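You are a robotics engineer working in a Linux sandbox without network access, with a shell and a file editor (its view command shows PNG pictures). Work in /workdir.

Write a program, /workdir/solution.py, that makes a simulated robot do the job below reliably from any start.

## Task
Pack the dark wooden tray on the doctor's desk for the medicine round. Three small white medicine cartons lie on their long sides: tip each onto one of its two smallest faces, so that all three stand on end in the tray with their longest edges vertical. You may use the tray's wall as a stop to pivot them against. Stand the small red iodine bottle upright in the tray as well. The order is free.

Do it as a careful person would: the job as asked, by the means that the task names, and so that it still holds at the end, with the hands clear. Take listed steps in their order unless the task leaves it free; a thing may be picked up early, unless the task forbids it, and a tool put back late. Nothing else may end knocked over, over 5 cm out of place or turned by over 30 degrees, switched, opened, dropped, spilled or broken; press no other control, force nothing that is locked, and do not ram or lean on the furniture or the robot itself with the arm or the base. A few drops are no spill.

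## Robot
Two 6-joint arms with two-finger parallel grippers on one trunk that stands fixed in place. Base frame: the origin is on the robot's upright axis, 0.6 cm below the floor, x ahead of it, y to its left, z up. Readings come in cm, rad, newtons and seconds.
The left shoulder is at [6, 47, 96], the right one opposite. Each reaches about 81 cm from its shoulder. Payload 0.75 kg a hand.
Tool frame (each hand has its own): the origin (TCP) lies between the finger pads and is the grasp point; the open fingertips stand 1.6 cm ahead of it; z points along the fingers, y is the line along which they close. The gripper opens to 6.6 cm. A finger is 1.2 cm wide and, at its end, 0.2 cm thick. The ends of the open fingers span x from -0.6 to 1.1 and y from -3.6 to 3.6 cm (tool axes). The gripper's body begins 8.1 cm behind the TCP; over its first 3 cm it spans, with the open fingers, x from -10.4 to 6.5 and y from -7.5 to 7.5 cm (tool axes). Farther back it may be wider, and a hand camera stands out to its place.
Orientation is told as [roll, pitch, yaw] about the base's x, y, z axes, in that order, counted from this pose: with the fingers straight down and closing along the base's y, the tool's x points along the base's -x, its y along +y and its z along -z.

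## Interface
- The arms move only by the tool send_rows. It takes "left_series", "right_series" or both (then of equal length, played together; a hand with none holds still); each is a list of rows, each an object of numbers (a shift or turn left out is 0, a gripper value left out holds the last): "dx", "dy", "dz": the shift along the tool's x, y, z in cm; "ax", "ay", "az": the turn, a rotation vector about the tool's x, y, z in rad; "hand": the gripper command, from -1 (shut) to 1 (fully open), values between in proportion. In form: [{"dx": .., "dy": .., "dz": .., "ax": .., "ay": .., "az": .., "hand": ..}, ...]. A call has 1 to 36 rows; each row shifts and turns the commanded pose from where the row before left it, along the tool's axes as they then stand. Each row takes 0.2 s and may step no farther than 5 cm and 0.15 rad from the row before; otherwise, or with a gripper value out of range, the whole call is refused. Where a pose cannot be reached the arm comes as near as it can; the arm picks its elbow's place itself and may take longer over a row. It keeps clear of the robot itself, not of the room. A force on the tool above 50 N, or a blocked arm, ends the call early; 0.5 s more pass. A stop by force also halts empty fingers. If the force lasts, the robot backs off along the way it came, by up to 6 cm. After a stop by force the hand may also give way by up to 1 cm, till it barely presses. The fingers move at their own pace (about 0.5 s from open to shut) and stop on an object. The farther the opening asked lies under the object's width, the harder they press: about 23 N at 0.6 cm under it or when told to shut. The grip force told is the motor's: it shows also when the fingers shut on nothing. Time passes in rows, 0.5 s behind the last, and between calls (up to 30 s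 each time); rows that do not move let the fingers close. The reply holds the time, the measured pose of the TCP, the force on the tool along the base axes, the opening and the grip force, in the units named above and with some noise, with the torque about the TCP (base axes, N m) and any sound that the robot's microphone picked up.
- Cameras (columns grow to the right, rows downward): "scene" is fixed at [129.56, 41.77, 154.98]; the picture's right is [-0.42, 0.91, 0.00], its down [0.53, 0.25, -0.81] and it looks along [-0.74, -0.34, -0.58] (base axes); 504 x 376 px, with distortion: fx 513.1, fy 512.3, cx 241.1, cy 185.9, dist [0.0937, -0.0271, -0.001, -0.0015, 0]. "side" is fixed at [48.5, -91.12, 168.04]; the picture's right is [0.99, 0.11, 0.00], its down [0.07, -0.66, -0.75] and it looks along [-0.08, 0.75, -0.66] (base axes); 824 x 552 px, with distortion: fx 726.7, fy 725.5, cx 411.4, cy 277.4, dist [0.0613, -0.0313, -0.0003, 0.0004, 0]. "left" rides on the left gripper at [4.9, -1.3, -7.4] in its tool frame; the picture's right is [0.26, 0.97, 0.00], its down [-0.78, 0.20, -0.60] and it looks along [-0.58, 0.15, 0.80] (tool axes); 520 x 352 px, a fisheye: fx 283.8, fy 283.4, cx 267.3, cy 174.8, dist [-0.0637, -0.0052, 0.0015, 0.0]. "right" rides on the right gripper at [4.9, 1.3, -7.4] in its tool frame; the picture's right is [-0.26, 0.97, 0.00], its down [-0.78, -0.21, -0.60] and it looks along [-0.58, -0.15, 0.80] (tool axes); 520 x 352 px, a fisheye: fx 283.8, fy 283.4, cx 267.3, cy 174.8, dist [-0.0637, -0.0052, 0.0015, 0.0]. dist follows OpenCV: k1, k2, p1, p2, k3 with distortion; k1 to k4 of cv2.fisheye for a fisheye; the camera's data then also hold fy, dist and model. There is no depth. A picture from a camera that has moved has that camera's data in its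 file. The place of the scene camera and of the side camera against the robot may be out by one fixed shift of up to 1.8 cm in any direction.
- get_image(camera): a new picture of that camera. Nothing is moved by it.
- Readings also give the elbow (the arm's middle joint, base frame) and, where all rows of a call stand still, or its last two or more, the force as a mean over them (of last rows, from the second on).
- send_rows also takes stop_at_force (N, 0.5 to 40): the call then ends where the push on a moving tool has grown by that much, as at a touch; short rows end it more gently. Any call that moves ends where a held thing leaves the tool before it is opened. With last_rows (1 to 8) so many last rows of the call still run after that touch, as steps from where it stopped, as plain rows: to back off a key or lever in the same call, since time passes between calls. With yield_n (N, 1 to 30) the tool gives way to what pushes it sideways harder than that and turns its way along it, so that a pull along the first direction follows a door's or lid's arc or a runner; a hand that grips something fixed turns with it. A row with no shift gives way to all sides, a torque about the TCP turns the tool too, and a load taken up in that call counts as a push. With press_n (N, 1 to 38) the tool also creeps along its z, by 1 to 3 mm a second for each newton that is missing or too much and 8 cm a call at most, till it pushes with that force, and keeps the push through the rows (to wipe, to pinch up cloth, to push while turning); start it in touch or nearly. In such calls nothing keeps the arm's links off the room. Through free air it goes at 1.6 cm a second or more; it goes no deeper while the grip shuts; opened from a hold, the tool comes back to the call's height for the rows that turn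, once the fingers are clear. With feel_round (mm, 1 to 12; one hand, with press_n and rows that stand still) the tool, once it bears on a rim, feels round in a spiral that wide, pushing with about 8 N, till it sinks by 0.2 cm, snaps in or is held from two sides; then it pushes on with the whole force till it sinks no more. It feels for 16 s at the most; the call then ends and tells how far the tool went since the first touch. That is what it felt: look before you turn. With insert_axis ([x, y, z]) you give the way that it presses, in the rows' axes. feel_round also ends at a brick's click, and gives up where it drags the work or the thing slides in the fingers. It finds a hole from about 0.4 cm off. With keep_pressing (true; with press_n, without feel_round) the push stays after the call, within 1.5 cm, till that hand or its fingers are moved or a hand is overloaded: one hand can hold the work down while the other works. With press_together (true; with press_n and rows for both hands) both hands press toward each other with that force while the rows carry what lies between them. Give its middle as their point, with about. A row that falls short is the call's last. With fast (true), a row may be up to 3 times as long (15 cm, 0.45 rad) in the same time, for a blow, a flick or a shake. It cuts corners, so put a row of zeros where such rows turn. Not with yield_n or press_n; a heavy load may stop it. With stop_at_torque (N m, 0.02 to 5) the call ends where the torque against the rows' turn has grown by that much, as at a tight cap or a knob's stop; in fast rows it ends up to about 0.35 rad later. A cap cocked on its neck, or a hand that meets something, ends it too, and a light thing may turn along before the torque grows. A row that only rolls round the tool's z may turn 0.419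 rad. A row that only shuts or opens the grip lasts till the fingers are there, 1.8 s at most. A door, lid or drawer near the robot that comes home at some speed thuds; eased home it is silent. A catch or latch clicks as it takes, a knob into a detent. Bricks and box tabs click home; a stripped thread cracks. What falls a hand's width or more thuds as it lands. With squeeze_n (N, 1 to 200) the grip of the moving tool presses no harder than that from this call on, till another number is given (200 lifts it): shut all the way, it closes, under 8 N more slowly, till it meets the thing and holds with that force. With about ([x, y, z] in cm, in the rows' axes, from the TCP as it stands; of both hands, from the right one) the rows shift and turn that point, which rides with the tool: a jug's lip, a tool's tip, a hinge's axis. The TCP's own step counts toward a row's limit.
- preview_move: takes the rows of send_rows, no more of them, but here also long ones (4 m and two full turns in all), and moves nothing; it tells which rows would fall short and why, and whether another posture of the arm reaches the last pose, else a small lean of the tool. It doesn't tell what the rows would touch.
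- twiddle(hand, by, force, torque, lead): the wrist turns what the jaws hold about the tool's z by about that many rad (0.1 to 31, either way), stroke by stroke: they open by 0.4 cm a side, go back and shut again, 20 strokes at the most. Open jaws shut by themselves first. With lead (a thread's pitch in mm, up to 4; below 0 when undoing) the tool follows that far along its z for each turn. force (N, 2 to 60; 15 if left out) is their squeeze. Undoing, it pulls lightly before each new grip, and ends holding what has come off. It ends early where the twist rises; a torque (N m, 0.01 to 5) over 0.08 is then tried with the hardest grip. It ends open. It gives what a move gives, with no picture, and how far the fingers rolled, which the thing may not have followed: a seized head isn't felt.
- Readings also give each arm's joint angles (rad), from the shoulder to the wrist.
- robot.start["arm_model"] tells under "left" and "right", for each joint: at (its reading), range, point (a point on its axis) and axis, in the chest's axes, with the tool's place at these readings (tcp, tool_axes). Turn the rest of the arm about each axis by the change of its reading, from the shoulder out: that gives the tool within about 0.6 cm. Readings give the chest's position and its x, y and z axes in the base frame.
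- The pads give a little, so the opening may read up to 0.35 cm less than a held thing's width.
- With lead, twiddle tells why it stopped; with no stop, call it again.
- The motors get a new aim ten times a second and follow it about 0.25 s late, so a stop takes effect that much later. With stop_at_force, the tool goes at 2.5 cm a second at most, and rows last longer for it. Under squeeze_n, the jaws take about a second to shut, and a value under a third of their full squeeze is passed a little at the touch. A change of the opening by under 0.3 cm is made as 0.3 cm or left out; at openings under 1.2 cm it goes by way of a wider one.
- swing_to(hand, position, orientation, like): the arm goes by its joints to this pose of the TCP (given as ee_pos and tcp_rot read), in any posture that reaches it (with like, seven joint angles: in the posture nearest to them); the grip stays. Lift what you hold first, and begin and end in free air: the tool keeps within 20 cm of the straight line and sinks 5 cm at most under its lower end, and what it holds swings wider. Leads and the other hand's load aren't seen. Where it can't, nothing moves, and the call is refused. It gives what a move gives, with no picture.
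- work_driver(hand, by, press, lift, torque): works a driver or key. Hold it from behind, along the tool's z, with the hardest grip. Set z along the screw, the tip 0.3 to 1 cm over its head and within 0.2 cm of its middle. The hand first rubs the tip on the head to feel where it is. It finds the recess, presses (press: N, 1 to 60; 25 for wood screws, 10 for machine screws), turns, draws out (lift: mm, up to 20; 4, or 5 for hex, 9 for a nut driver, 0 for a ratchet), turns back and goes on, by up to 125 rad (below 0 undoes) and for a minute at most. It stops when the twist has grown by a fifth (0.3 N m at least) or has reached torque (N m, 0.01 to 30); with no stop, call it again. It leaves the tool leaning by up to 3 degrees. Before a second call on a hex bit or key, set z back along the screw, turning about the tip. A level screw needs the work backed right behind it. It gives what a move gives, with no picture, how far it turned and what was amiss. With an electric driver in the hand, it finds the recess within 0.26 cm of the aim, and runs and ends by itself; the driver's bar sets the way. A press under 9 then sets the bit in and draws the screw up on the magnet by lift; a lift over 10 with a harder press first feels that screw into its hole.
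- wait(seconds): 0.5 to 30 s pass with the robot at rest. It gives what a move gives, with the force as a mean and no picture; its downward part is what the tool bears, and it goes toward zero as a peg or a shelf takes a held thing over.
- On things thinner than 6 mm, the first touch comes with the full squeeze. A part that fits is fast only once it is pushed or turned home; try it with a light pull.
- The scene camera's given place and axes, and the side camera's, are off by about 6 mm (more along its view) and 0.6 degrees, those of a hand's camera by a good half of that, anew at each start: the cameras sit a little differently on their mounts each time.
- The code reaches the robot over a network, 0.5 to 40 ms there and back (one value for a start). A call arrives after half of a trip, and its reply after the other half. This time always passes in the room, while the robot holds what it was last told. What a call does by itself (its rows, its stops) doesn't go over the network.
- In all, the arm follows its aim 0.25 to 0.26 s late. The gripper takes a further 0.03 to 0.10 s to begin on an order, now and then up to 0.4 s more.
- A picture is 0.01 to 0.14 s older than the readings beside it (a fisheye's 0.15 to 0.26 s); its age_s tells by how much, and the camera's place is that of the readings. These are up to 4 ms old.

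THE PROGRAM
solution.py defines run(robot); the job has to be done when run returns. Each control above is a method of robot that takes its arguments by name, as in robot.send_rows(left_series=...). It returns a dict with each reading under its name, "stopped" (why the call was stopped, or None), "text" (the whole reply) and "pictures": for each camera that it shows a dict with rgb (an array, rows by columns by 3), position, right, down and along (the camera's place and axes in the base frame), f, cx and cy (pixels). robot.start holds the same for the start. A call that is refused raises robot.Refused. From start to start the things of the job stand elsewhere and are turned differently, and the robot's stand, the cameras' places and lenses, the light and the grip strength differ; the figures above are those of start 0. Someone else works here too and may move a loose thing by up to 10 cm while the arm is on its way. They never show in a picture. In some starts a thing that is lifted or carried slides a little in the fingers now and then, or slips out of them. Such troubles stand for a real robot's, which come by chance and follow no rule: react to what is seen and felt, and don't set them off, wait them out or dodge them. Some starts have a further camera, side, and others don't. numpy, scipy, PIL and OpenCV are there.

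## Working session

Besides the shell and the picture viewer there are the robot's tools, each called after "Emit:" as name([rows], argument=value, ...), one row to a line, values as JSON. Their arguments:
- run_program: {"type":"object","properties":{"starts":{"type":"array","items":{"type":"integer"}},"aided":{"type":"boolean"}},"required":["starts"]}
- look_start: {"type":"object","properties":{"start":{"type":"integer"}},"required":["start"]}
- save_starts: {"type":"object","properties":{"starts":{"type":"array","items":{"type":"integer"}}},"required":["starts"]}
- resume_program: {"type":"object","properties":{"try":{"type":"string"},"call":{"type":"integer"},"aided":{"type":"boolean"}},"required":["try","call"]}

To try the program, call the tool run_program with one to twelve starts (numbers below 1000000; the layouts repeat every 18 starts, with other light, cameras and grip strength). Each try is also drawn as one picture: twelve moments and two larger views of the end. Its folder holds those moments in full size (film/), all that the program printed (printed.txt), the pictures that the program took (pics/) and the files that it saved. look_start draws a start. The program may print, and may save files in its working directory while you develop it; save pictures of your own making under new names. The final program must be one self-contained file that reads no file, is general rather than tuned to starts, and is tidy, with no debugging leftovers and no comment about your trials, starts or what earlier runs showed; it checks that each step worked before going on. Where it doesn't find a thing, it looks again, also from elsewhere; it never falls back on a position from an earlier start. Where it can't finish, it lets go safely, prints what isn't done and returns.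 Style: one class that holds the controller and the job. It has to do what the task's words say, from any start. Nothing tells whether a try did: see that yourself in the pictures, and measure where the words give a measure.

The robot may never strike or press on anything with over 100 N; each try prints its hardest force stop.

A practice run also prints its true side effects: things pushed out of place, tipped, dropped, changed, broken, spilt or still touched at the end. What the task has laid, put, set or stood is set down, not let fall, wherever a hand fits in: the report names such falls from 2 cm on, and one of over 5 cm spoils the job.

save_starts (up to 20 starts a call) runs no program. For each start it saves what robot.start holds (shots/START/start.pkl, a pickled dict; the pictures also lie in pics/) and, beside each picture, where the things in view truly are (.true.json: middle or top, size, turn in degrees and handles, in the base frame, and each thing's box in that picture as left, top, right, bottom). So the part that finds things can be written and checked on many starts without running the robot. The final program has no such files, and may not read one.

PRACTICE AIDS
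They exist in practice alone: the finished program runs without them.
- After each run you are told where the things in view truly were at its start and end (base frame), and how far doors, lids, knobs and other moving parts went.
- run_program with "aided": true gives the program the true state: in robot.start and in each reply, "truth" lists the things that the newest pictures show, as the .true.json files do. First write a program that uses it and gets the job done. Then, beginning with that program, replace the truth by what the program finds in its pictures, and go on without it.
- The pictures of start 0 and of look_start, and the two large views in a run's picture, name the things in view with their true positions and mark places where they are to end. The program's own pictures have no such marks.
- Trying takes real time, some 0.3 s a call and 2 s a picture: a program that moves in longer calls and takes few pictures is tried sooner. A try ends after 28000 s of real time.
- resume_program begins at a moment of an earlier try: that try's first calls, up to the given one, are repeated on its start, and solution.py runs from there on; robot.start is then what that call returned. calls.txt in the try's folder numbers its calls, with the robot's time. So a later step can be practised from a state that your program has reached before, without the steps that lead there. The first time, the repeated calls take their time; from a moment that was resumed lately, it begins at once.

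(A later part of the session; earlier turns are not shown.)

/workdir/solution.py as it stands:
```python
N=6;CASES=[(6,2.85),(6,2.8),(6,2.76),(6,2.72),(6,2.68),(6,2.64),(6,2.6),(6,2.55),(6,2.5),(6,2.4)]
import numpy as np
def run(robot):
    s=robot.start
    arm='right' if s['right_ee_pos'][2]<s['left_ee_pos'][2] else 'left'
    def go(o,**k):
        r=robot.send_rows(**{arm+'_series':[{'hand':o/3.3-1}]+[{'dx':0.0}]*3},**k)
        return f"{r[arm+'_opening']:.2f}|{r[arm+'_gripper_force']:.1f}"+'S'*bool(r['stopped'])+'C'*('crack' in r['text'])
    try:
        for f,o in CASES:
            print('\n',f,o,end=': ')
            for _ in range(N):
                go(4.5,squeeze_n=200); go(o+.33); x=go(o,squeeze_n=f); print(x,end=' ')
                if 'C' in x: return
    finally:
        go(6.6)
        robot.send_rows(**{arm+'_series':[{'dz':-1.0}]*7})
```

```bash
cd /workdir/dev; ./build.sh; cat build.sh; wc -l ../solution.py p*.py; cat p0_head.py p3_init.py p1_arm.py
```

```text
1378 ../solution.py
#!/bin/bash
cd /workdir/dev
python - "$@" <<'PY'
import sys
parts=[open(f).read().strip('\n') for f in ['p0_head.py','p0b_shapes.py','p3_init.py','p1_arm.py','p2_plan.py','p5_vision.py','p6_job.py']]
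s='\n\n\n'.join(parts[:3])+'\n\n'+'\n\n'.join(parts[3:])+'\n'
open('clean.py','w').write(s)
open('../solution.py','w').write(s+''.join(open(f).read() for f in sys.argv[1:]))
PY
python -m py_compile ../solution.py && rm -rf ../__pycache__ && wc -l ../solution.py
  1378 ../solution.py
   174 p0_head.py
   149 p0b_shapes.py
   169 p1_arm.py
   305 p2_plan.py
    28 p3_init.py
   384 p5_vision.py
   166 p6_job.py
  2753 total
"""Stand three medicine cartons on end, and the iodine bottle upright, in the wooden tray.

A carton is gripped across its thickness with the hand leaning one way, turned by a
right angle in the air and set down with the hand leaning the other way. Things and
cameras are located by fitting shape models to the edges in the pictures.
Lengths are in cm and angles in rad.
"""
import functools
import itertools
import math
from types import SimpleNamespace as Record

import cv2
import numpy as np
from scipy.ndimage import gaussian_filter
from scipy.spatial.transform import Rotation

UP = np.array([0.0, 0.0, 1.0])
EYE = np.eye(3)
BASE = Record(p=np.zeros(3), R=EYE)
BALL = np.array([way for way in itertools.product((-1, 0, 1), repeat=3) if any(way)], float)
BALL /= np.linalg.norm(BALL, axis=1, keepdims=True)

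# The robot. Joints: waist, shoulder, elbow, forearm roll, wrist pitch, wrist roll.
SIDE = {"left": -1.0, "right": 1.0}
UPPER_ARM, ELBOW_OFFSET, FOREARM, HAND = math.hypot(30, 6), math.atan2(6, 30), 30.0, 19.98
JOINT_MIN = np.array([-1.0, -1.5, 0.42, -2.8, 0.28, -2.95])
JOINT_MAX = np.array([2.0, 1.15, 2.9, 2.8, 2.12, 2.95])
# The usual error of each joint's reading, and a first guess at how far it rests off its aim after falling or rising.
JOINT_ERROR = np.array([0.02, 0.02, 0.02, 0.05, 0.04, 0.05])
JOINT_LAG = np.array([[0.003, 0.026, 0.006, 0.002, 0.004, 0.005], [-0.003, -0.008, -0.010, -0.002, -0.004, -0.005]])
FINGERS_DOWN = np.diag([-1.0, 1.0, -1.0])
FULL_OPENING = 6.6
# Poses (x, y, z, heading, lean) from which the right hand overlooks the desk; the first is its home.
LOOKOUTS = [(22, -32, 109, 1.25, 0.45), (40, -26, 114, 1.6, 0.1), (22, -10, 114, 0.55, 0.3),
            (46, -18, 110, 2.0, 0.0), (32, -14, 112, 0.6, 0.0)]
DECK = (np.array([-5.0, 0.0, 80.5]), np.array([21.0, 62.0, 3.0]))
# Parts of the hand in tool axes, each given by two cross-sections (x from, to, y from, to, z).
# A finger's y counts from its pad.
FINGER_PARTS = [((-0.6, 1.1, 0.0, 0.3, 1.6), (-3.1, 3.2, 0.6, 2.8, -5.3)),
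                ((-3.1, 3.2, 0.6, 2.8, -5.3), (-2.2, 2.2, 0.6, 2.8, -7.7))]
BODY_PARTS = [((-2.3, 2.0, -7.6, 7.6, -7.7), (-3.0, 3.0, -7.6, 7.6, -10.4)),
              ((-3.7, 3.0, -3.0, 3.0, -10.4), (-3.7, 3.5, -3.5, 3.5, -22.0)),
              ((-10.5, -10.1, -2.5, 2.5, -9.9), (-11.3, -3.5, -2.5, 2.5, -12.1)),
              ((-11.3, -3.5, -2.5, 2.5, -12.1), (-7.5, -3.5, -2.5, 2.5, -14.2)),
              ((4.3, 5.9, -2.4, 2.4, -7.4), (2.0, 6.5, -2.4, 2.4, -8.8))]

# The things, as half sizes; their own z is the axis that has to end vertical.
KINDS = ["carton", "carton", "carton", "bottle"]
HALF = {"carton": np.array([1.5, 2.5, 3.9]), "bottle": np.array([2.0, 2.0, 4.25])}
# The bottle's outline, from its foot up: (share of its radius, height, whether the edge is sharp).
BOTTLE_RINGS = [(0, 0, True), (1, 0, True), (1, 0.7, True), (1, 3.9, True), (1, 5.3, False), (0.62, 6.6, False),
                (0.65, 8.5, True), (0, 8.5, True)]
POSTURE = {"end": EYE,
           "side": np.array([[0.0, 0.0, 1.0], [1.0, 0.0, 0.0], [0.0, 1.0, 0.0]]),
           "flat": np.array([[0.0, 0.0, 1.0], [0.0, -1.0, 0.0], [1.0, 0.0, 0.0]])}
# What to search the pictures for: each kind and posture at so many headings over this arc.
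SEARCHES = {("carton", "side"): (6, math.pi), ("carton", "end"): (4, math.pi), ("carton", "flat"): (4, math.pi),
            ("bottle", "end"): (1, 0.0), ("bottle", "side"): (12, 2 * math.pi)}
# The tray's x runs from its low front wall to its back wall; z counts from the desk.
TRAY_X, TRAY_Y, TRAY_WALL = 11.5, 16.0, 1.2
TRAY_FOOT, TRAY_FLOOR, TRAY_FRONT, TRAY_RIM = 0.3, 1.3, 3.5, 6.1
# The desk: its rough height, its extent from the tray's middle to the front and sides, and what clears its front ledge.
DESK_HEIGHT, DESK_FRONT, DESK_SIDE, DESK_LEDGE = 74.0, 28.0, 25.0, 1.65
# The belief from which on a thing counts as found, as needing no further look, and the tray as being in its place.
FOUND, PLAIN, IN_PLACE = 0.24, 0.32, 0.26
# The doubt from which on the thing to be gripped, or any other, counts as moved.
TARGET_MOVED, OTHER_MOVED = 0.09, 0.3

SQUEEZE = {"carton": 8.0, "bottle": 14.0}
# The opening under which the fingers hold nothing, and the TCP's height over a bottle's middle when they hold its cap.
EMPTY, CAP_HOLD = 1.0, 4.0
HOVER = {"pick": 6.5, "place": 3.5}
MOST_ROUNDS = 20


def turn(vector):
    """Rotation matrix of a rotation vector."""
    return cv2.Rodrigues(np.asarray(vector, float))[0]


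def turn_between(start, end):
    """Rotation vector, in the base frame, that takes one set of axes to another."""
    return Rotation.from_matrix(end @ start.T).as_rotvec()


def about_z(angle):
    c, s = math.cos(angle), math.sin(angle)
    return np.array([[c, -s, 0.0], [s, c, 0.0], [0.0, 0.0, 1.0]])


def about_y(angle):
    c, s = math.cos(angle), math.sin(angle)
    return np.array([[c, 0.0, s], [0.0, 1.0, 0.0], [-s, 0.0, c]])


def tool_axes(heading, lean):
    """Tool axes with level jaws; the fingers point down and, by lean, towards heading."""
    return about_z(heading) @ about_y(-lean) @ FINGERS_DOWN


def pose(p, R):
    """A position p with axes R, as columns. Things, solids and cameras have these two fields as well."""
    return Record(p=np.asarray(p, float), R=R)


def chain(a, b):
    """Pose b, given in the frame of a, in the frame that a is given in."""
    return pose(a.p + a.R @ b.p, a.R @ b.R)


def inverse(a):
    return pose(-a.R.T @ a.p, a.R.T)


def put(body, place):
    """Give a body the position and axes of a pose."""
    body.p, body.R = place.p, place.R
    return body


def raised(a, height):
    return pose(a.p + height * UP, a.R)


def backed_off(tool, height):
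    """A tool pose, raised; fingers that lean forward are also drawn back along themselves."""
    back = tool.R[:, 2] / tool.R[2, 2] if tool.R[2, 0] < 0 else UP
    return pose(tool.p + height * back, tool.R)


def squared(held, thing):
    """A thing's pose in the tool's frame, once the closing pads have centred it and turned it square."""
    if thing.round:
        axis = held.R[:, 2]
        wanted = axis * [1, 0, 1]
    else:
        axis = held.R[:, np.argmax(abs(held.R[1]))]
        wanted = axis * [0, 1, 0]
    return pose(held.p * [1, 0, 1], turn(np.cross(axis, wanted) / np.linalg.norm(wanted)) @ held.R)


def square(reach, spacing):
    """A level grid of points round the origin."""
    steps = np.arange(-reach, reach + spacing / 2, spacing)
    return np.array(list(itertools.product(steps, steps, [0])))


def block(frame, low, high):
    """Box between two corners of a frame."""
    low, high = np.asarray(low, float), np.asarray(high, float)
    return Record(p=frame.p + frame.R @ (low + high) / 2, R=frame.R, half=abs(high - low) / 2, round=False)


def lattice(near, far, spacing):
    """Points all over the surface of a part that is given by two cross-sections."""
    near, far = np.array(near), np.array(far)
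    extent = [max(near[1] - near[0], far[1] - far[0]), max(near[3] - near[2], far[3] - far[2]), abs(far[4] - near[4])]
    steps = np.stack(np.meshgrid(*[np.linspace(0, 1, int(e / spacing) + 2) for e in extent]), -1).reshape(-1, 3)
    a, b, c = steps[(steps % 1 == 0).any(axis=1)].T
    x0, x1, y0, y1, z = (near + c[:, None] * (far - near)).T
    return np.c_[x0 + a * (x1 - x0), y0 + b * (y1 - y0), z]


def distance(points, solid):
    """Distance of points from a box or a cylinder, negative inside it."""
    x, y, z = np.abs(solid.R.T @ (points.reshape(-1, 3) - solid.p).T)
    if solid.round:
        x, y = np.hypot(x, y), 0 * y
    x, y, z = x - solid.half[0], y - solid.half[1], z - solid.half[2]
    outside = np.sqrt(np.maximum(x, 0) ** 2 + np.maximum(y, 0) ** 2 + np.maximum(z, 0) ** 2)
    return (outside + np.minimum(np.maximum(np.maximum(x, y), z), 0)).reshape(points.shape[:-1])


class TrayPacker:
    """Controller for the two arms, and the job."""

    def __init__(self, robot):
        self.robot = robot
        self.finger = [lattice(*part, 1.3) for part in FINGER_PARTS]
        self.body = [lattice(*part, 2.2) for part in BODY_PARTS]
        self.shapes = {"carton": carton_shape(), "bottle": bottle_shape(), "tray": shape_of(tray_lines(), 1.5)}
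        self.arms = {}
        for name, side in SIDE.items():
            shoulder = np.add(robot.start["chest position"], robot.start["arm_model"][name]["point"][1])
            arm = Record(name=name, side=side, shoulder=shoulder,
                         lag=JOINT_LAG.copy(), rising=np.zeros(6, int), touching=False,
                         sightings=[], errors=np.zeros(12), seen_at=np.zeros((0, 6)), strays=np.zeros((0, 6)))
            arm.home, *arm.lookouts = (self.joints_for(arm, pose([x, y * side, z], tool_axes(heading * side, lean)))
                                       for x, y, z, heading, lean in LOOKOUTS)
            self.arms[name] = arm
        self.read(robot.start)
        for arm in self.arms.values():
            arm.command = arm.q.copy()
        self.cameras = list(robot.start["pictures"])
        self.tray, self.things, self.grip = None, [], None
        self.mounts, self.desk_colours, self.wary = {}, {}, True
        self.desk_spots, self.set_spots, self.setbacks, self.slipped = [], [], [], set()

    def other(self, arm):
        return self.arms["left" if arm.name == "right" else "right"]

    # ------------------------------------------------------------------ kinematics

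    def forward(self, arm, q):
        """Tool pose at the given joint angles, with each joint's place and axis."""
        waist = about_z(arm.side * q[0])
        elbow = arm.shoulder + (waist @ about_y(q[1] + ELBOW_OFFSET))[:, 2] * UPPER_ARM
        forearm = waist @ about_y(q[1] + q[2])
        wrist = elbow + forearm[:, 2] * FOREARM
        rolled = forearm @ about_z(arm.side * q[3])
        axes = rolled @ about_y(q[4]) @ about_z(arm.side * q[5])
        return Record(p=wrist + axes[:, 2] * HAND, R=axes, elbow=elbow, wrist=wrist,
                      pivots=(arm.shoulder, arm.shoulder, elbow, wrist, wrist, wrist),
                      hinges=(arm.side * UP, waist[:, 1], waist[:, 1], arm.side * forearm[:, 2], rolled[:, 1],
                              arm.side * axes[:, 2]))

    def reach_wrist(self, arm, wrist):
        """Waist, shoulder and elbow angles that bring the wrist as near as can be to a point."""
        x, y, z = wrist - arm.shoulder
        cosine = (x * x + y * y + z * z - UPPER_ARM ** 2 - FOREARM ** 2) / (2 * UPPER_ARM * FOREARM)
        bend = math.acos(min(max(cosine, -1.0), 0.98))
        slope = math.atan2(math.hypot(x, y), z) - math.atan2(FOREARM * math.sin(bend),
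                                                             UPPER_ARM + FOREARM * math.cos(bend))
        return [arm.side * math.atan2(y, x), slope - ELBOW_OFFSET, bend + ELBOW_OFFSET]

    def joints_for(self, arm, tool):
        """Joint angles for a tool pose; they may lie outside the working range."""
        q = self.reach_wrist(arm, tool.p - tool.R[:, 2] * HAND)
        rest = (about_z(arm.side * q[0]) @ about_y(q[1] + q[2])).T @ tool.R
        return np.array(q + [arm.side * math.atan2(rest[1, 2], rest[0, 2]), math.acos(min(rest[2, 2], 1.0)),
                             arm.side * math.atan2(rest[2, 1], -rest[2, 0])])

    @staticmethod
    def joint_room(q):
        """How far joint angles are from the nearest end of their working range."""
        return min((q - JOINT_MIN).min(), (JOINT_MAX - q).min())

    def straight(self, arm, start, goal):
        """Joint path along which the tool goes in a straight line from joints start to a pose."""
        begin = self.forward(arm, start)
        shift, twist = goal.p - begin.p, turn_between(begin.R, goal.R)
        path = [self.joints_for(arm, pose(begin.p + t * shift, turn(t * twist) @ begin.R))
                for t in np.linspace(0, 1, 9)[1:]]
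        return np.unwrap([start] + path, axis=0)

    def sweep(self, arm, start, goal):
        """Joint path on which the wrist joints turn evenly and the tool keeps near the straight line."""
        begin, end = self.forward(arm, start), self.forward(arm, goal)
        path = []
        for t in np.linspace(0, 1, 21):
            q = start + t * (goal - start)
            for _ in range(4):
                now = self.forward(arm, q)
                q[:3] = self.reach_wrist(arm, now.wrist + 0.6 * (begin.p + t * (end.p - begin.p) - now.p))
            path.append(q)

    def error_terms(self, arm, q):
        """How far each unknown error of an arm, at its usual size, shifts and turns the tool."""
        tool = self.forward(arm, q)
        by_joint = np.c_[np.cross(tool.hinges, tool.p - tool.pivots), tool.hinges].T
        return np.c_[by_joint * JOINT_ERROR, 0.6 * np.eye(6, 3), 0.3 * np.eye(6, 3) @ tool.R]

    def note_sighting(self, arm, q, tool):
        """Learn, by regression on all such sightings, from where the tool was seen at these joint readings."""
        read, stray = self.forward(arm, q), np.repeat([0.35, 0.015], 3) ** 2
        arm.sightings.append((q, self.error_terms(arm, q), np.r_[tool.p - read.p, turn_between(read.R, tool.R)]))
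        joints, terms, misses = map(np.array, zip(*arm.sightings))
        terms = np.vstack(terms)
        alike = np.exp(-((joints - joints[:, None]) ** 2).sum(axis=2)) + 0.15 * np.eye(len(joints))
        weights = np.linalg.solve(terms @ terms.T + np.kron(alike, np.diag(stray)), misses.ravel())
        arm.errors, arm.seen_at, arm.strays = terms.T @ weights, joints, weights.reshape(-1, 6) * stray

    def error_at(self, arm, q):
        """The shift and turn from where the joints read the tool to where it truly is."""
        return self.error_terms(arm, q) @ arm.errors + np.exp(-((arm.seen_at - q) ** 2).sum(axis=1)) @ arm.strays

    def tool_of(self, arm, q=None):
        """Where the tool truly is, now or at the given joint readings."""
        q = arm.q if q is None else q
        tool, error = self.forward(arm, q), self.error_at(arm, q)
        return pose(tool.p + error[:3], turn(error[3:]) @ tool.R)

    def as_read(self, arm, tool):
        """The pose that the joints will read when the tool is truly at this one."""
        read = tool
        for _ in range(3):
            error = self.error_at(arm, self.joints_for(arm, read))
            read = pose(tool.p - error[:3], turn(-error[3:]) @ tool.R)
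        return read

    # ------------------------------------------------------------------ motion

    def read(self, reply):
        for arm in self.arms.values():
            arm.q = np.delete(np.array(reply[arm.name + "_joint angles"], float), 2)
            arm.opening = reply[arm.name + "_opening"]

    def send(self, arm, rows, **options):
        """Play rows; False if the robot refused them, ended them early or didn't get there."""
        done = True
        for first in range(0, len(rows), 36):
            try:
                reply = self.robot.send_rows(**{arm.name + "_series": rows[first:first + 36]}, **options)
                self.read(reply)
                done = not reply["stopped"]
            except self.robot.Refused:
                done = False
            if not done:
                break
        if not done or abs(arm.q - arm.command).max() > 0.15:
            arm.command = arm.q.copy()
            return False
        return True

    def follow(self, arm, path, pace):
        """Run along a joint path at up to pace cm a row, aiming ahead by each joint's friction lag."""
        tools = [self.forward(arm, q) for q in path]
        lengths = [max(np.linalg.norm(b.p - a.p), 22 * np.linalg.norm(turn_between(a.R, b.R)), 14 * abs(qb - qa).max())
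                   for a, b, qa, qb in zip(tools, tools[1:], path, path[1:])]
        marks = np.r_[0, np.cumsum(np.array(lengths) + 1e-6)]
        t = np.linspace(0, 1, int(1.3 * marks[-1] / pace) + 3)[1:]
        aims = np.array([np.interp((0.4 * t + 0.6 * t * t * (3 - 2 * t)) * marks[-1], marks, q) for q in path.T]).T
        rows, turned_at, joints = [], arm.q.copy(), np.arange(6)
        lag, moved = arm.q - arm.command, np.zeros(6, bool)
        for aim in aims:
            going = abs(aim - turned_at) > 0.002
            arm.rising[going] = (aim > turned_at)[going]
            turned_at[going] = aim[going]
            moved |= going
            rows += self.rows_to(arm, aim - np.where(moved, arm.lag[arm.rising, joints], lag))
        done = self.send(arm, rows)
        if done and not arm.touching:
            arm.lag[arm.rising, joints] = np.where(moved, np.clip(arm.q - arm.command, -0.07, 0.07),
                                                   arm.lag[arm.rising, joints])
        return done

    def rows_to(self, arm, command):
        """Rows that take the commanded pose to that of the given joint angles."""
        begin, end = self.forward(arm, arm.command), self.forward(arm, command)
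        shift, twist = end.p - begin.p, turn_between(begin.R, end.R)
        count = int(max(np.linalg.norm(shift) / 4.5, np.linalg.norm(twist) / 0.14)) + 1
        steps = [np.array([shift, twist]) @ turn(twist * row / count) @ begin.R / count for row in range(count)]
        arm.command = command
        return [dict(zip(("dx", "dy", "dz", "ax", "ay", "az"), step.ravel().tolist())) for step in steps]

    def go_straight(self, arm, tool, pace=1.0):
        return self.follow(arm, self.straight(arm, arm.q, self.as_read(arm, tool)), pace)

    def settle(self, arm, tool):
        """Go straight to a pose, making up for friction but not pushing on what is in the way; False if that fails."""
        for pace, near in ((0.8, 0.3), (0.4, 0.3), (0.4, 0.45), (0.4, 0.7)):
            before, lag = self.tool_of(arm).p, arm.lag.copy()
            if np.linalg.norm(before - tool.p) < near:
                break
            if not self.go_straight(arm, tool, pace):
                return False
            if self.tool_of(arm).p[2] > before[2] - 0.08 > tool.p[2] + 0.4:
                arm.lag = lag
                break
        return np.linalg.norm(self.tool_of(arm).p - tool.p) < 0.9

    def travel(self, arm, tool):
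        """Go to a pose by a clear route, gently when carrying; False if there is none or the arm is stopped."""
        grip = self.grip if self.grip and self.grip.arm is arm else None
        path = self.route(arm, arm.q, tool, arm.opening, grip)
        return path is not None and self.follow(arm, path, 2.0 if grip else 3.0)

    def set_jaws(self, arm, opening, **options):
        self.send(arm, [{"hand": 2 * opening / FULL_OPENING - 1}] + [{"dx": 0.0}] * 3, **options)
```

```bash
cd /workdir/dev; cat p6_job.py
```

```text
    # ------------------------------------------------------------------ the job

    def withdraw(self, arm):
        """Take a hand up and home, and open it if it is empty."""
        if abs(arm.q - arm.home).max() > 0.1:
            if self.tray:
                self.go_straight(arm, raised(self.tool_of(arm), 3), 1.5)
            if not (self.tray and self.travel(arm, self.tool_of(arm, arm.home))):
                tool = self.tool_of(arm)
                self.go_straight(arm, raised(tool, max(DESK_HEIGHT + 24 - tool.p[2], 0)), 1.5)
                self.follow(arm, self.sweep(arm, arm.q, arm.home), 3.0)
        if arm.opening < FULL_OPENING - 0.3 and not (self.still_held() and self.grip.arm is arm):
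            self.set_jaws(arm, FULL_OPENING)

    def look_round(self, lookouts):
        """Pictures from each hand at some of its lookouts and at home, and from the fixed cameras."""
        views = []
        for arm in self.arms.values():
            for q in arm.lookouts[lookouts] + [arm.home]:
                self.follow(arm, self.sweep(arm, arm.q, q), 2.0 if self.grip else 3.5)
                views.append(self.take_view(arm.name, hide_load=True))
        return views + [self.take_view(name, hide_load=True) for name in self.cameras if name not in self.arms]

    def survey(self):
        """Find the tray and the things, from further lookouts if one is missed or unclear."""
        for arm in self.arms.values():
            self.withdraw(arm)
        for lookouts, enough in ((slice(0, 2), PLAIN), (slice(0, 4), FOUND), (slice(1, 4), FOUND)):
            views = self.look_round(lookouts)
            self.still_held()
            if self.make_out(views) and not self.missing() and all(thing.belief > enough for thing in self.things):
                break
        self.desk_spots = self.desk_spots or [thing.p for thing in self.things if not self.in_tray(thing.p)]

    @staticmethod
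    def spans(grip):
        """Whether the shut fingers stand as far apart as the part that they are meant to hold is wide."""
        return abs(grip.arm.opening + 0.15 - grip.width) < 0.6

    def still_held(self):
        """Whether a load is still between the fingers, once these have had time to shut further."""
        if self.grip:
            self.send(self.grip.arm, [{"dx": 0.0}] * 3)
            if self.grip.arm.opening < EMPTY:
                print(f"A {self.grip.thing.kind} slipped out of the fingers.")
                self.slipped.add(self.grip.thing.kind)
                self.grip = None
        return self.grip is not None

    def reach_for(self, grip):
        """Put the open fingers round a thing, looking at it twice on the way; False if that fails."""
        arm, thing = grip.arm, grip.thing
        self.set_jaws(arm, grip.opening)
        if not self.travel(arm, backed_off(grip.tool, HOVER["pick"])):
            return False
        for heights in ((HOVER["pick"], 2.5), (2.5, 0.0)):
            found = self.track(arm, thing)
            grip.tool = chain(thing, inverse(grip.held))
            if not (found and all(self.settle(arm, backed_off(grip.tool, height)) for height in heights)):
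                self.go_straight(arm, backed_off(self.tool_of(arm), 4))
                return False
        return True

    def pick_up(self, grip):
        """Take a thing and lift it; if it slides far in the fingers, put it back. True if it is held in the end."""
        arm, thing = grip.arm, grip.thing
        if not self.reach_for(grip):
            return False
        tool = self.tool_of(arm)
        self.set_jaws(arm, 0.0, squeeze_n=SQUEEZE[thing.kind])
        if not self.spans(grip):
            self.set_jaws(arm, grip.opening)
            self.go_straight(arm, backed_off(tool, HOVER["pick"]))
            return False
        grip.held = taken = squared(chain(inverse(tool), thing), thing)
        grip.last_view, grip.attempts = self.take_view(arm.name), 0
        self.grip, self.things, self.wary = grip, self.all_but(thing), True
        self.go_straight(arm, raised(tool, HOVER["pick"]))
        if self.still_held():
            self.follow_load(self.take_view(arm.name))
            if not self.spans(grip) or np.linalg.norm(inverse(grip.held).p - inverse(taken).p) > 1.0:
                self.lower(arm, tool, self.tool_of(arm).p[2] - tool.p[2] - 1.2)
                self.release(arm)
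        return self.grip is not None

    def lower(self, arm, tool, start):
        """Lower the load from this height over a pose. True once it bears, so that the hand stays behind its aim."""
        self.settle(arm, raised(tool, start))
        arm.touching, borne = True, False
        for height in np.arange(start - 0.6, -3.0, -0.4):
            if self.tool_of(arm).p[2] - tool.p[2] < height:
                continue
            going = arm.opening > EMPTY and self.go_straight(arm, raised(tool, height), 0.4)
            borne = height + 0.7 < self.tool_of(arm).p[2] - tool.p[2]
            if borne or not going:
                break
        arm.touching = False
        return borne and self.tool_of(arm).p[2] - tool.p[2] < start - 0.1

    def release(self, arm):
        """Open the fingers and take them up and off the load, which has been set down."""
        grip, tool = self.grip, self.tool_of(arm)
        self.set_jaws(arm, min(grip.width + 3.0, FULL_OPENING))
        self.grip, self.wary = None, True
        self.things.append(put(grip.thing, chain(tool, grip.held)))
        self.set_spots.append(grip.thing.p)
        self.go_straight(arm, raised(tool, 5.5))

    def put_down(self):
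        """Carry the load to the best place and set it down. Where it has slid, plan anew; at other trouble, stop."""
        grip, arm = self.grip, self.grip.arm
        while step := grip.attempts < 5 and self.tray and self.next_step():
            grip.attempts, place = grip.attempts + 1, step[1]
            arrived = self.travel(arm, raised(place.tool, HOVER["place"]))
            if not self.still_held() or arrived and not self.track(arm):
                return
            exact = self.set_down(grip, place.upright, *place.spot).tool
            if np.linalg.norm(exact.p - place.tool.p) < 1.2 and abs(exact.R - place.tool.R).max() < 0.15:
                if arrived and self.settle(arm, raised(exact, HOVER["place"])) and self.lower(arm, exact, 1.6):
                    self.release(arm)
                else:
                    self.setbacks.append(place.tool)
                return
        self.put_back()

    def put_back(self):
        """Set the load down where it was taken from."""
        grip, arm = self.grip, self.grip.arm
        if not (self.tray and self.travel(arm, raised(grip.tool, HOVER["pick"]))):
            self.withdraw(arm)
            self.follow(arm, self.sweep(arm, arm.q, self.joints_for(arm, raised(grip.tool, 14))), 2.0)
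        self.lower(arm, grip.tool, 4.0)
        self.release(arm)
        self.setbacks.append(grip.tool)

    def undone(self):
        """What the last survey shows to be left of the job."""
        if not self.tray:
            return ["the tray was not found"]
        left = [thing.kind for thing in self.things if not self.stands_in_tray(thing)]
        return ([f"a {kind} was not found" for kind in self.missing()]
                + [f"a {kind} doesn't stand in the tray" for kind in left])

    def pack(self):
        """Look, take one thing a step further, and so on till the pictures show all of them standing in the tray."""
        for rounds_left in range(MOST_ROUNDS, -1, -1):
            self.survey()
            if not self.grip:
                step = self.tray and rounds_left and self.next_step()
                if not step:
                    break
                if not self.pick_up(step[0]):
                    self.setbacks.append(step[0].tool)
                    continue
            if rounds_left:
                self.put_down()
            else:
                self.put_back()
        for arm in self.arms.values():
            self.withdraw(arm)
        undone = self.undone()
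        print("Not done: " + "; ".join(undone) if undone else "All three cartons and the bottle stand in the tray.")


def run(robot):
    TrayPacker(robot).pack()
```

```bash
cd /workdir/dev; cat p2_plan.py
```

```text
    # ------------------------------------------------------------------ the scene as solids

    def in_tray(self, point):
        x, y, _ = ((point - self.tray.p) @ self.tray.R).T
        return (abs(x) < TRAY_X) & (abs(y) < TRAY_Y)

    def resting(self, kind, posture, x, y, heading):
        """A thing that rests at a spot, on the desk or on the tray's floor."""
        axes = about_z(heading) @ POSTURE[posture]
        p = np.array([x, y, self.tray.p[2] + abs(axes[2]) @ HALF[kind]])
        p[2] += TRAY_FLOOR * self.in_tray(p)
        return Record(kind=kind, posture=posture, p=p, R=axes, half=HALF[kind], round=kind == "bottle")

    def stands_in_tray(self, thing):
        return thing.posture == "end" and self.in_tray(thing.p)

    def packed(self, thing):
        """Whether a thing stands in the tray, and hasn't merely landed there after a slip."""
        set_down = any(np.linalg.norm(thing.p - spot) < 2.5 for spot in self.set_spots)
        return self.stands_in_tray(thing) and (set_down or thing.kind not in self.slipped)

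    def fallen(self, thing):
        return thing.posture != "end" and self.in_tray(thing.p)

    def tray_walls(self):
        x, y, w = TRAY_X, TRAY_Y, TRAY_WALL
        return [block(self.tray, (-x, -y, TRAY_FOOT), (w - x, y, TRAY_FRONT)),
                block(self.tray, (x - w, -y, TRAY_FOOT), (x, y, TRAY_RIM)),
                block(self.tray, (-x, -y, TRAY_FOOT), (x, w - y, TRAY_RIM)),
                block(self.tray, (-x, y - w, TRAY_FOOT), (x, y, TRAY_RIM))]

    def ledge(self):
        return block(self.tray, (-DESK_FRONT - 2, -30, 0), (-DESK_FRONT + 1.3, 30, DESK_LEDGE))

    def supports(self):
        return [block(self.tray, (-60, -80, -20), (80, 80, 0)), self.ledge(),
                block(self.tray, (-TRAY_X, -TRAY_Y, 0), (TRAY_X, TRAY_Y, TRAY_FLOOR))]

    def all_but(self, thing):
        return [other for other in self.things if other is not thing]

    def loads(self):
        return [self.grip.thing] if self.grip else []

    def fixtures(self, arm):
        """What an arm always has to keep clear of: the tray's walls, the desk's far part and the robot."""
        idle = self.forward(self.other(arm), self.other(arm).home)
        return self.tray_walls() + [block(self.tray, (TRAY_X + 4, -60, 0), (80, 60, 60)),
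                                    block(pose(DECK[0], EYE), -DECK[1] - 1.5, DECK[1] + 1.5),
                                    block(idle, (-15, -12, -27), (10, 12, 5))]

    def hand_parts(self, opening):
        """Surface points, in tool axes, of each convex part of the hand."""
        return self.body + [(finger + [0, opening / 2, 0]) * [1, way, 1] for way in (-1, 1) for finger in self.finger]

    def hand_cloud(self, tools, opening):
        """Points on the hand at these poses, with the room that each needs for the hand's errors."""
        points = np.vstack(self.hand_parts(opening))
        need = 0.3 + 0.07 * np.hypot(points[:, 0], points[:, 2])
        return Record(points=np.array([tool.p + points @ tool.R.T for tool in tools], np.float32), need=need, rooms={})

    @staticmethod
    def load_cloud(kind, places):
        """Points on a thing at these poses."""
        x, y, z = HALF[kind] * ([0.9, 0.9, 1] if kind == "bottle" else 1)
        points = lattice((-x, x, -y, y, -z), (-x, x, -y, y, z), 1.8)
        return Record(points=np.array([place.p + points @ place.R.T for place in places]), need=0.0, rooms={})

    @staticmethod
    def room(cloud, solids):
        """For each pose of a cloud, the room that is left between it and the solids."""
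        for solid in solids:
            if id(solid) not in cloud.rooms:
                cloud.rooms[id(solid)] = solid, (distance(cloud.points, solid) - cloud.need).min(axis=1)
        return np.min([cloud.rooms[id(solid)][1] for solid in solids] + [np.full(len(cloud.points), 99.0)], axis=0)

    # ------------------------------------------------------------------ planning

    @staticmethod
    def merit(room, enough):
        """Zero for enough room, falling ever faster below that, and minus infinity for none."""
        return np.where(room > 0, -np.maximum(1 - room / enough, 0) ** 2, -np.inf)

    def pose_merit(self, arm, tool):
        """Merit of a tool pose by the joints' room on the way down to it, and by earlier setbacks there."""
        low, high = (self.joints_for(arm, raised(tool, height)) - arm.errors[:6] * JOINT_ERROR for height in (0, 7.5))
        if abs(high - low).max() > 1.2:
            return -np.inf
        setbacks = sum(np.linalg.norm(tool.p - other.p) < 2 and abs(tool.R - other.R).max() < 0.3
                       for other in self.setbacks)
        return self.merit(min(self.joint_room(low), self.joint_room(high)), 0.25) - setbacks

    @staticmethod
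    def grip_shapes(thing, arm):
        """Ways to put the jaws round a thing: (heading, lean, width, offset of the TCP from its middle, merit)."""
        if thing.posture == "end" and thing.round:
            outward = math.atan2(*(thing.p - arm.shoulder)[1::-1])
            return [(outward + swing, lean, 4.0, height * UP, merit)
                    for height, merit in ((-1.2, 0), (-0.6, -1.2), (0.0, -2))
                    for swing in np.radians([0, -25, 25, -50, 50, -80, 80]) for lean in np.radians([10, 22, 35, 50])]
        if thing.posture == "end":
            return [(math.atan2(*(way * thing.R[1::-1, 1])), lean, 3.0, 2.0 * UP, 0)
                    for way in (-1, 1) for lean in np.radians([-22, 0, 22, 35, 50])]
        if thing.round:
            width, holds = 4.0, [(0.5, 0.3, 0), (-1.0, 0.3, -0.5), (0.0, 0.9, -0.5)]
        else:
            width, top = (3.0, 2.5) if thing.posture == "side" else (5.0, 1.5)
            deep = max(top - 1.4, 0.5)
            holds = [(0.6, deep, 0), (1.9, deep, -0.4), (1.9, top - 0.3, -1.3), (0.0, top - 0.3, -1),
                     (3.0, top - 0.8, -1.3), (-2.5, top - 0.8, -1.3)]
        return [(math.atan2(end[1], end[0]), lean, width,
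                 (thing.R[:, 2] if thing.round else end) * along + above * UP, merit)
                for end in (thing.R[:, 2], -thing.R[:, 2]) for along, above, merit in holds
                for lean in np.radians([-44, -36, -28, -20, 0, 20])]

    def grips(self, thing):
        """The ways in which a hand can take a thing, were there no other loose things."""
        found = []
        for arm in self.arms.values():
            fixtures = self.fixtures(arm)
            for heading, lean, width, offset, merit in self.grip_shapes(thing, arm):
                tool = pose(thing.p + offset, tool_axes(heading, lean))
                merit += self.pose_merit(arm, tool)
                if np.isinf(merit) or self.room(self.hand_cloud([tool], FULL_OPENING), self.supports())[0] < -0.4:
                    continue
                way_in = [tool, raised(tool, 3), backed_off(tool, 3), backed_off(tool, HOVER["pick"])]
                for opening in {min(width + gap, FULL_OPENING) for gap in (1.3, 1.9, 2.6, 3.6)}:
                    cloud = self.hand_cloud(way_in, opening)
                    found.append(Record(arm=arm, thing=thing, tool=tool, width=width, opening=opening, cloud=cloud,
                                        room=self.room(cloud, fixtures).min(), merit=merit,
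                                        held=chain(inverse(tool), thing)))
        return found

    def grip_merit(self, grip, others, give):
        """Merit of a grip among loose things, which the hand's margin may overlap by give."""
        room = min(grip.room, self.room(grip.cloud, others).min()) + give
        return grip.merit + 3 * self.merit(min(room, (grip.opening - grip.width) / 2 - 0.3), 1.4)

    @staticmethod
    def lean_for(grip, upright):
        """The hand's lean at which what it holds is upright, or else lies level."""
        x, _, z = FINGERS_DOWN @ grip.held.R[:, 2]
        lean = math.atan2(x, z) + (0 if upright else math.pi / 2)
        return lean if upright and grip.thing.round else (lean + 1.3) % math.pi - 1.3

    def set_down(self, grip, upright, x, y, heading):
        """The tool's pose, and the thing, when what a grip holds is lowered onto a spot."""
        axes = tool_axes(heading, self.lean_for(grip, upright))
        thing = Record(**{**vars(grip.thing), "R": axes @ grip.held.R, "p": np.array([x, y, self.tray.p[2]])})
        thing.posture = "end" if upright else "flat" if grip.width > 4.5 else "side"
        depth = thing.half[2 if upright else 0] if thing.round else abs(thing.R[2]) @ thing.half
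        thing.p[2] += TRAY_FLOOR * self.in_tray(thing.p) + depth
        return Record(tool=pose(thing.p - axes @ grip.held.p, axes), thing=thing, upright=upright, spot=(x, y, heading))

    def places(self, grip, upright):
        """The ways to stand in the tray, or lay down anywhere, what a grip holds, were there no other loose things."""
        arm, found = grip.arm, []
        if not -0.8 < self.lean_for(grip, upright) < 1.35:
            return None
        spots = [self.tray.p + self.tray.R @ [across, along, 0]
                 for across in (5.5, 2.0, -1.5, -5.0) for along in np.linspace(-10.5, 10.5, 7)]
        spots += [] if upright else self.desk_spots
        for spot, swing in itertools.product(spots, np.radians(range(-60, 61, 15))):
            place = self.set_down(grip, upright, *spot[:2], math.atan2(*(spot - arm.shoulder)[1::-1]) + swing)
            place.merit = self.pose_merit(arm, place.tool) - 0.1 * abs(swing)
            place.merit += 0.02 * (spot - self.tray.p) @ self.tray.R[:, 0] * (1 if upright else -1)
            if np.isfinite(place.merit):
                found.append(place)
        if not found:
            return None
        return Record(options=found, solids=self.fixtures(arm) + [self.ledge()], supports=self.supports(),
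                      hand=self.hand_cloud([place.tool for place in found], min(grip.width + 3.0, FULL_OPENING)),
                      load=self.load_cloud(grip.thing.kind, [place.thing for place in found]),
                      hand_lift=0.0 if upright else 2.0)

    def best_places(self, places, others, count):
        """The best few of these places, each at another spot, among the given loose things: (merit, place)."""
        if places is None:
            return []
        rooms = np.minimum(self.room(places.hand, places.solids + others),
                           self.room(places.hand, places.supports) + places.hand_lift)
        merits = (np.array([place.merit for place in places.options]) + 3 * self.merit(rooms, 2.0)
                  + 2 * self.merit(self.room(places.load, places.solids) - 1.0, 1.5)
                  + 2 * self.merit(self.room(places.load, others) - 1.0, 3.5)
                  + 6 * self.merit(self.room(places.load, list(filter(self.fallen, others))), 10.0))
        best = {}
        for index in np.argsort(-merits):
            if np.isfinite(merits[index]) and len(best) < count:
                best.setdefault(places.options[index].spot[:2], (merits[index], places.options[index]))
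        return list(best.values())

    def route(self, arm, start, goal, opening, grip):
        """The lowest clear joint path from joints start up, across and down to a tool pose, or None."""
        begin, goal = self.forward(arm, start), self.as_read(arm, goal)
        solids = self.fixtures(arm) + self.supports() + self.all_but(grip and grip.thing)
        for enough, rise in itertools.product((2.5, 1.5, 0.3), (0, 2, 4, 6, 9, 12, 16, 20)):
            level = min(begin.p[2], goal.p[2]) + rise
            up = self.straight(arm, start, raised(begin, max(level - begin.p[2], 0)))
            down = self.straight(arm, self.joints_for(arm, goal), raised(goal, max(level - goal.p[2], 0)))[::-1]
            across = self.sweep(arm, up[-1], down[0])
            path = np.vstack([up, across[1:], down[1:]])
            if min(self.joint_room(q) for q in path) < min(self.joint_room(start), 0) - 0.1:
                continue
            tools = [self.tool_of(arm, q) for q in across]
            rooms = self.room(self.hand_cloud(tools, opening), solids)
            if grip:
                loads = self.load_cloud(grip.thing.kind, [chain(tool, grip.held) for tool in tools])
                rooms = np.minimum(rooms, self.room(loads, solids) - 0.5)
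            if rooms.min() >= enough:
                return path
        return None

    def can_travel(self, grip, place):
        """Whether there is a way to a grip and from there to a place."""
        arm, start = grip.arm, grip.arm.q
        if grip is not self.grip:
            if self.route(arm, start, backed_off(grip.tool, HOVER["pick"]), grip.opening, None) is None:
                return False
            start = self.joints_for(arm, self.as_read(arm, raised(grip.tool, HOVER["pick"])))
        return self.route(arm, start, raised(place.tool, HOVER["place"]), grip.width, grip) is not None

    def best_grips(self, grips, others, give):
        """Of the grips that differ only in their opening or by a half turn, the best: (key, merit, grip)."""
        best = {}
        for grip in grips:
            key = grip.arm.name, grip.width, *np.round([self.lean_for(grip, True), *grip.held.p], 1)
            merit = self.grip_merit(grip, others, give) if grip is not self.grip else 0.0
            if merit > best.get(key, (key, -np.inf))[1]:
                best[key] = key, merit, grip
        return sorted(best.values(), key=lambda option: -option[1])

    def plan_packing(self, firsts, choices, places, give):
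        """Beam search over orders, grips and places: the (grip, place) for a first that leads farthest, or None."""
        beam, ways = [Record(merit=0.0, todo=choices, done=[], first=None)], []
        staying = [thing for thing in self.things if not any(thing is choice.thing for choice in choices)]
        while beam:
            grown = []
            for way in beam:
                for choice in way.todo if way.first else firsts:
                    rest = [other for other in way.todo if other is not choice]
                    others = [other.thing for other in rest] + way.done + staying
                    for key, merit, grip in self.best_grips(choice.tipping, others, give)[:8]:
                        if key not in places:
                            places[key] = self.places(grip, True)
                        grown += [Record(merit=way.merit + merit + more, todo=rest, done=way.done + [place.thing],
                                         first=way.first or (grip, place))
                                  for more, place in self.best_places(places[key], others, 8)]
            beam = self.spread(grown)
            ways = beam + ways
        steps = {id(way.first): way.first for way in ways}
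        return next((step for step in steps.values() if self.can_travel(*step)), None)

    @staticmethod
    def spread(ways):
        """The best ways, but few of those that have the same things left, and one for each set of spots."""
        kept = {}
        for way in sorted(ways, key=lambda way: -way.merit):
            group = kept.setdefault(tuple(id(choice) for choice in way.todo), {})
            if len(group) < 10:
                group.setdefault(frozenset(tuple(thing.p[:2].round()) for thing in way.done), way)
        return sorted((way for group in kept.values() for way in group.values()), key=lambda way: -way.merit)

    def plan_relaying(self, choices, give):
        """A (grip, place) that lays a thing down where there is room to tip it, or None."""
        for choice in choices:
            others = self.all_but(choice.thing)
            for _, _, grip in self.best_grips(choice.grips, others, give)[:6]:
                for _, place in self.best_places(self.places(grip, False), others, 4):
                    if self.best_grips(self.choice(place.thing).tipping, others, -0.3) and self.can_travel(grip, place):
                        return grip, place
        return None

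    def choice(self, thing, grips=None):
        """A thing with its grips, and those of them with which it can be stood up."""
        grips = grips or self.grips(thing)
        return Record(thing=thing, grips=grips,
                      tipping=[grip for grip in grips if -0.4 < self.lean_for(grip, True) < 1.35])

    def plan(self, firsts, choices):
        """A (grip, place) for one of the firsts, or None; tight grips are taken only where there are no others."""
        places = {}
        for give in (0.0, 0.5, 1.0):
            step = self.plan_packing(firsts, choices, places, give) or self.plan_relaying(firsts, give)
            if step:
                return step
        return None

    def plan_clearing(self, fallen, choices):
        """A (grip, place) that moves a packed thing away from one that lies in the tray, or None."""
        pairs = itertools.product([choice.thing.p for choice in fallen], filter(self.packed, self.things))
        for spot, thing in sorted(pairs, key=lambda pair: np.linalg.norm(pair[1].p - pair[0])):
            first, gap = [self.choice(thing)], np.linalg.norm(thing.p - spot)
            step = gap < 14 and self.plan_packing(first, first + choices, {}, 0.5)
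            if step and np.linalg.norm(step[1].thing.p - spot) > gap + 3:
                return step
        return None

    def next_step(self):
        """The (grip, place) to go on with, or None. What is held comes first, then what lies in the tray."""
        choices = [self.choice(thing) for thing in self.things if not self.packed(thing)]
        if self.grip:
            held = [self.choice(self.grip.thing, [self.grip])]
            return self.plan(held, held + choices)
        fallen = [choice for choice in choices if self.fallen(choice.thing)]
        return self.plan(fallen, choices) or self.plan_clearing(fallen, choices) or self.plan(choices, choices)
```

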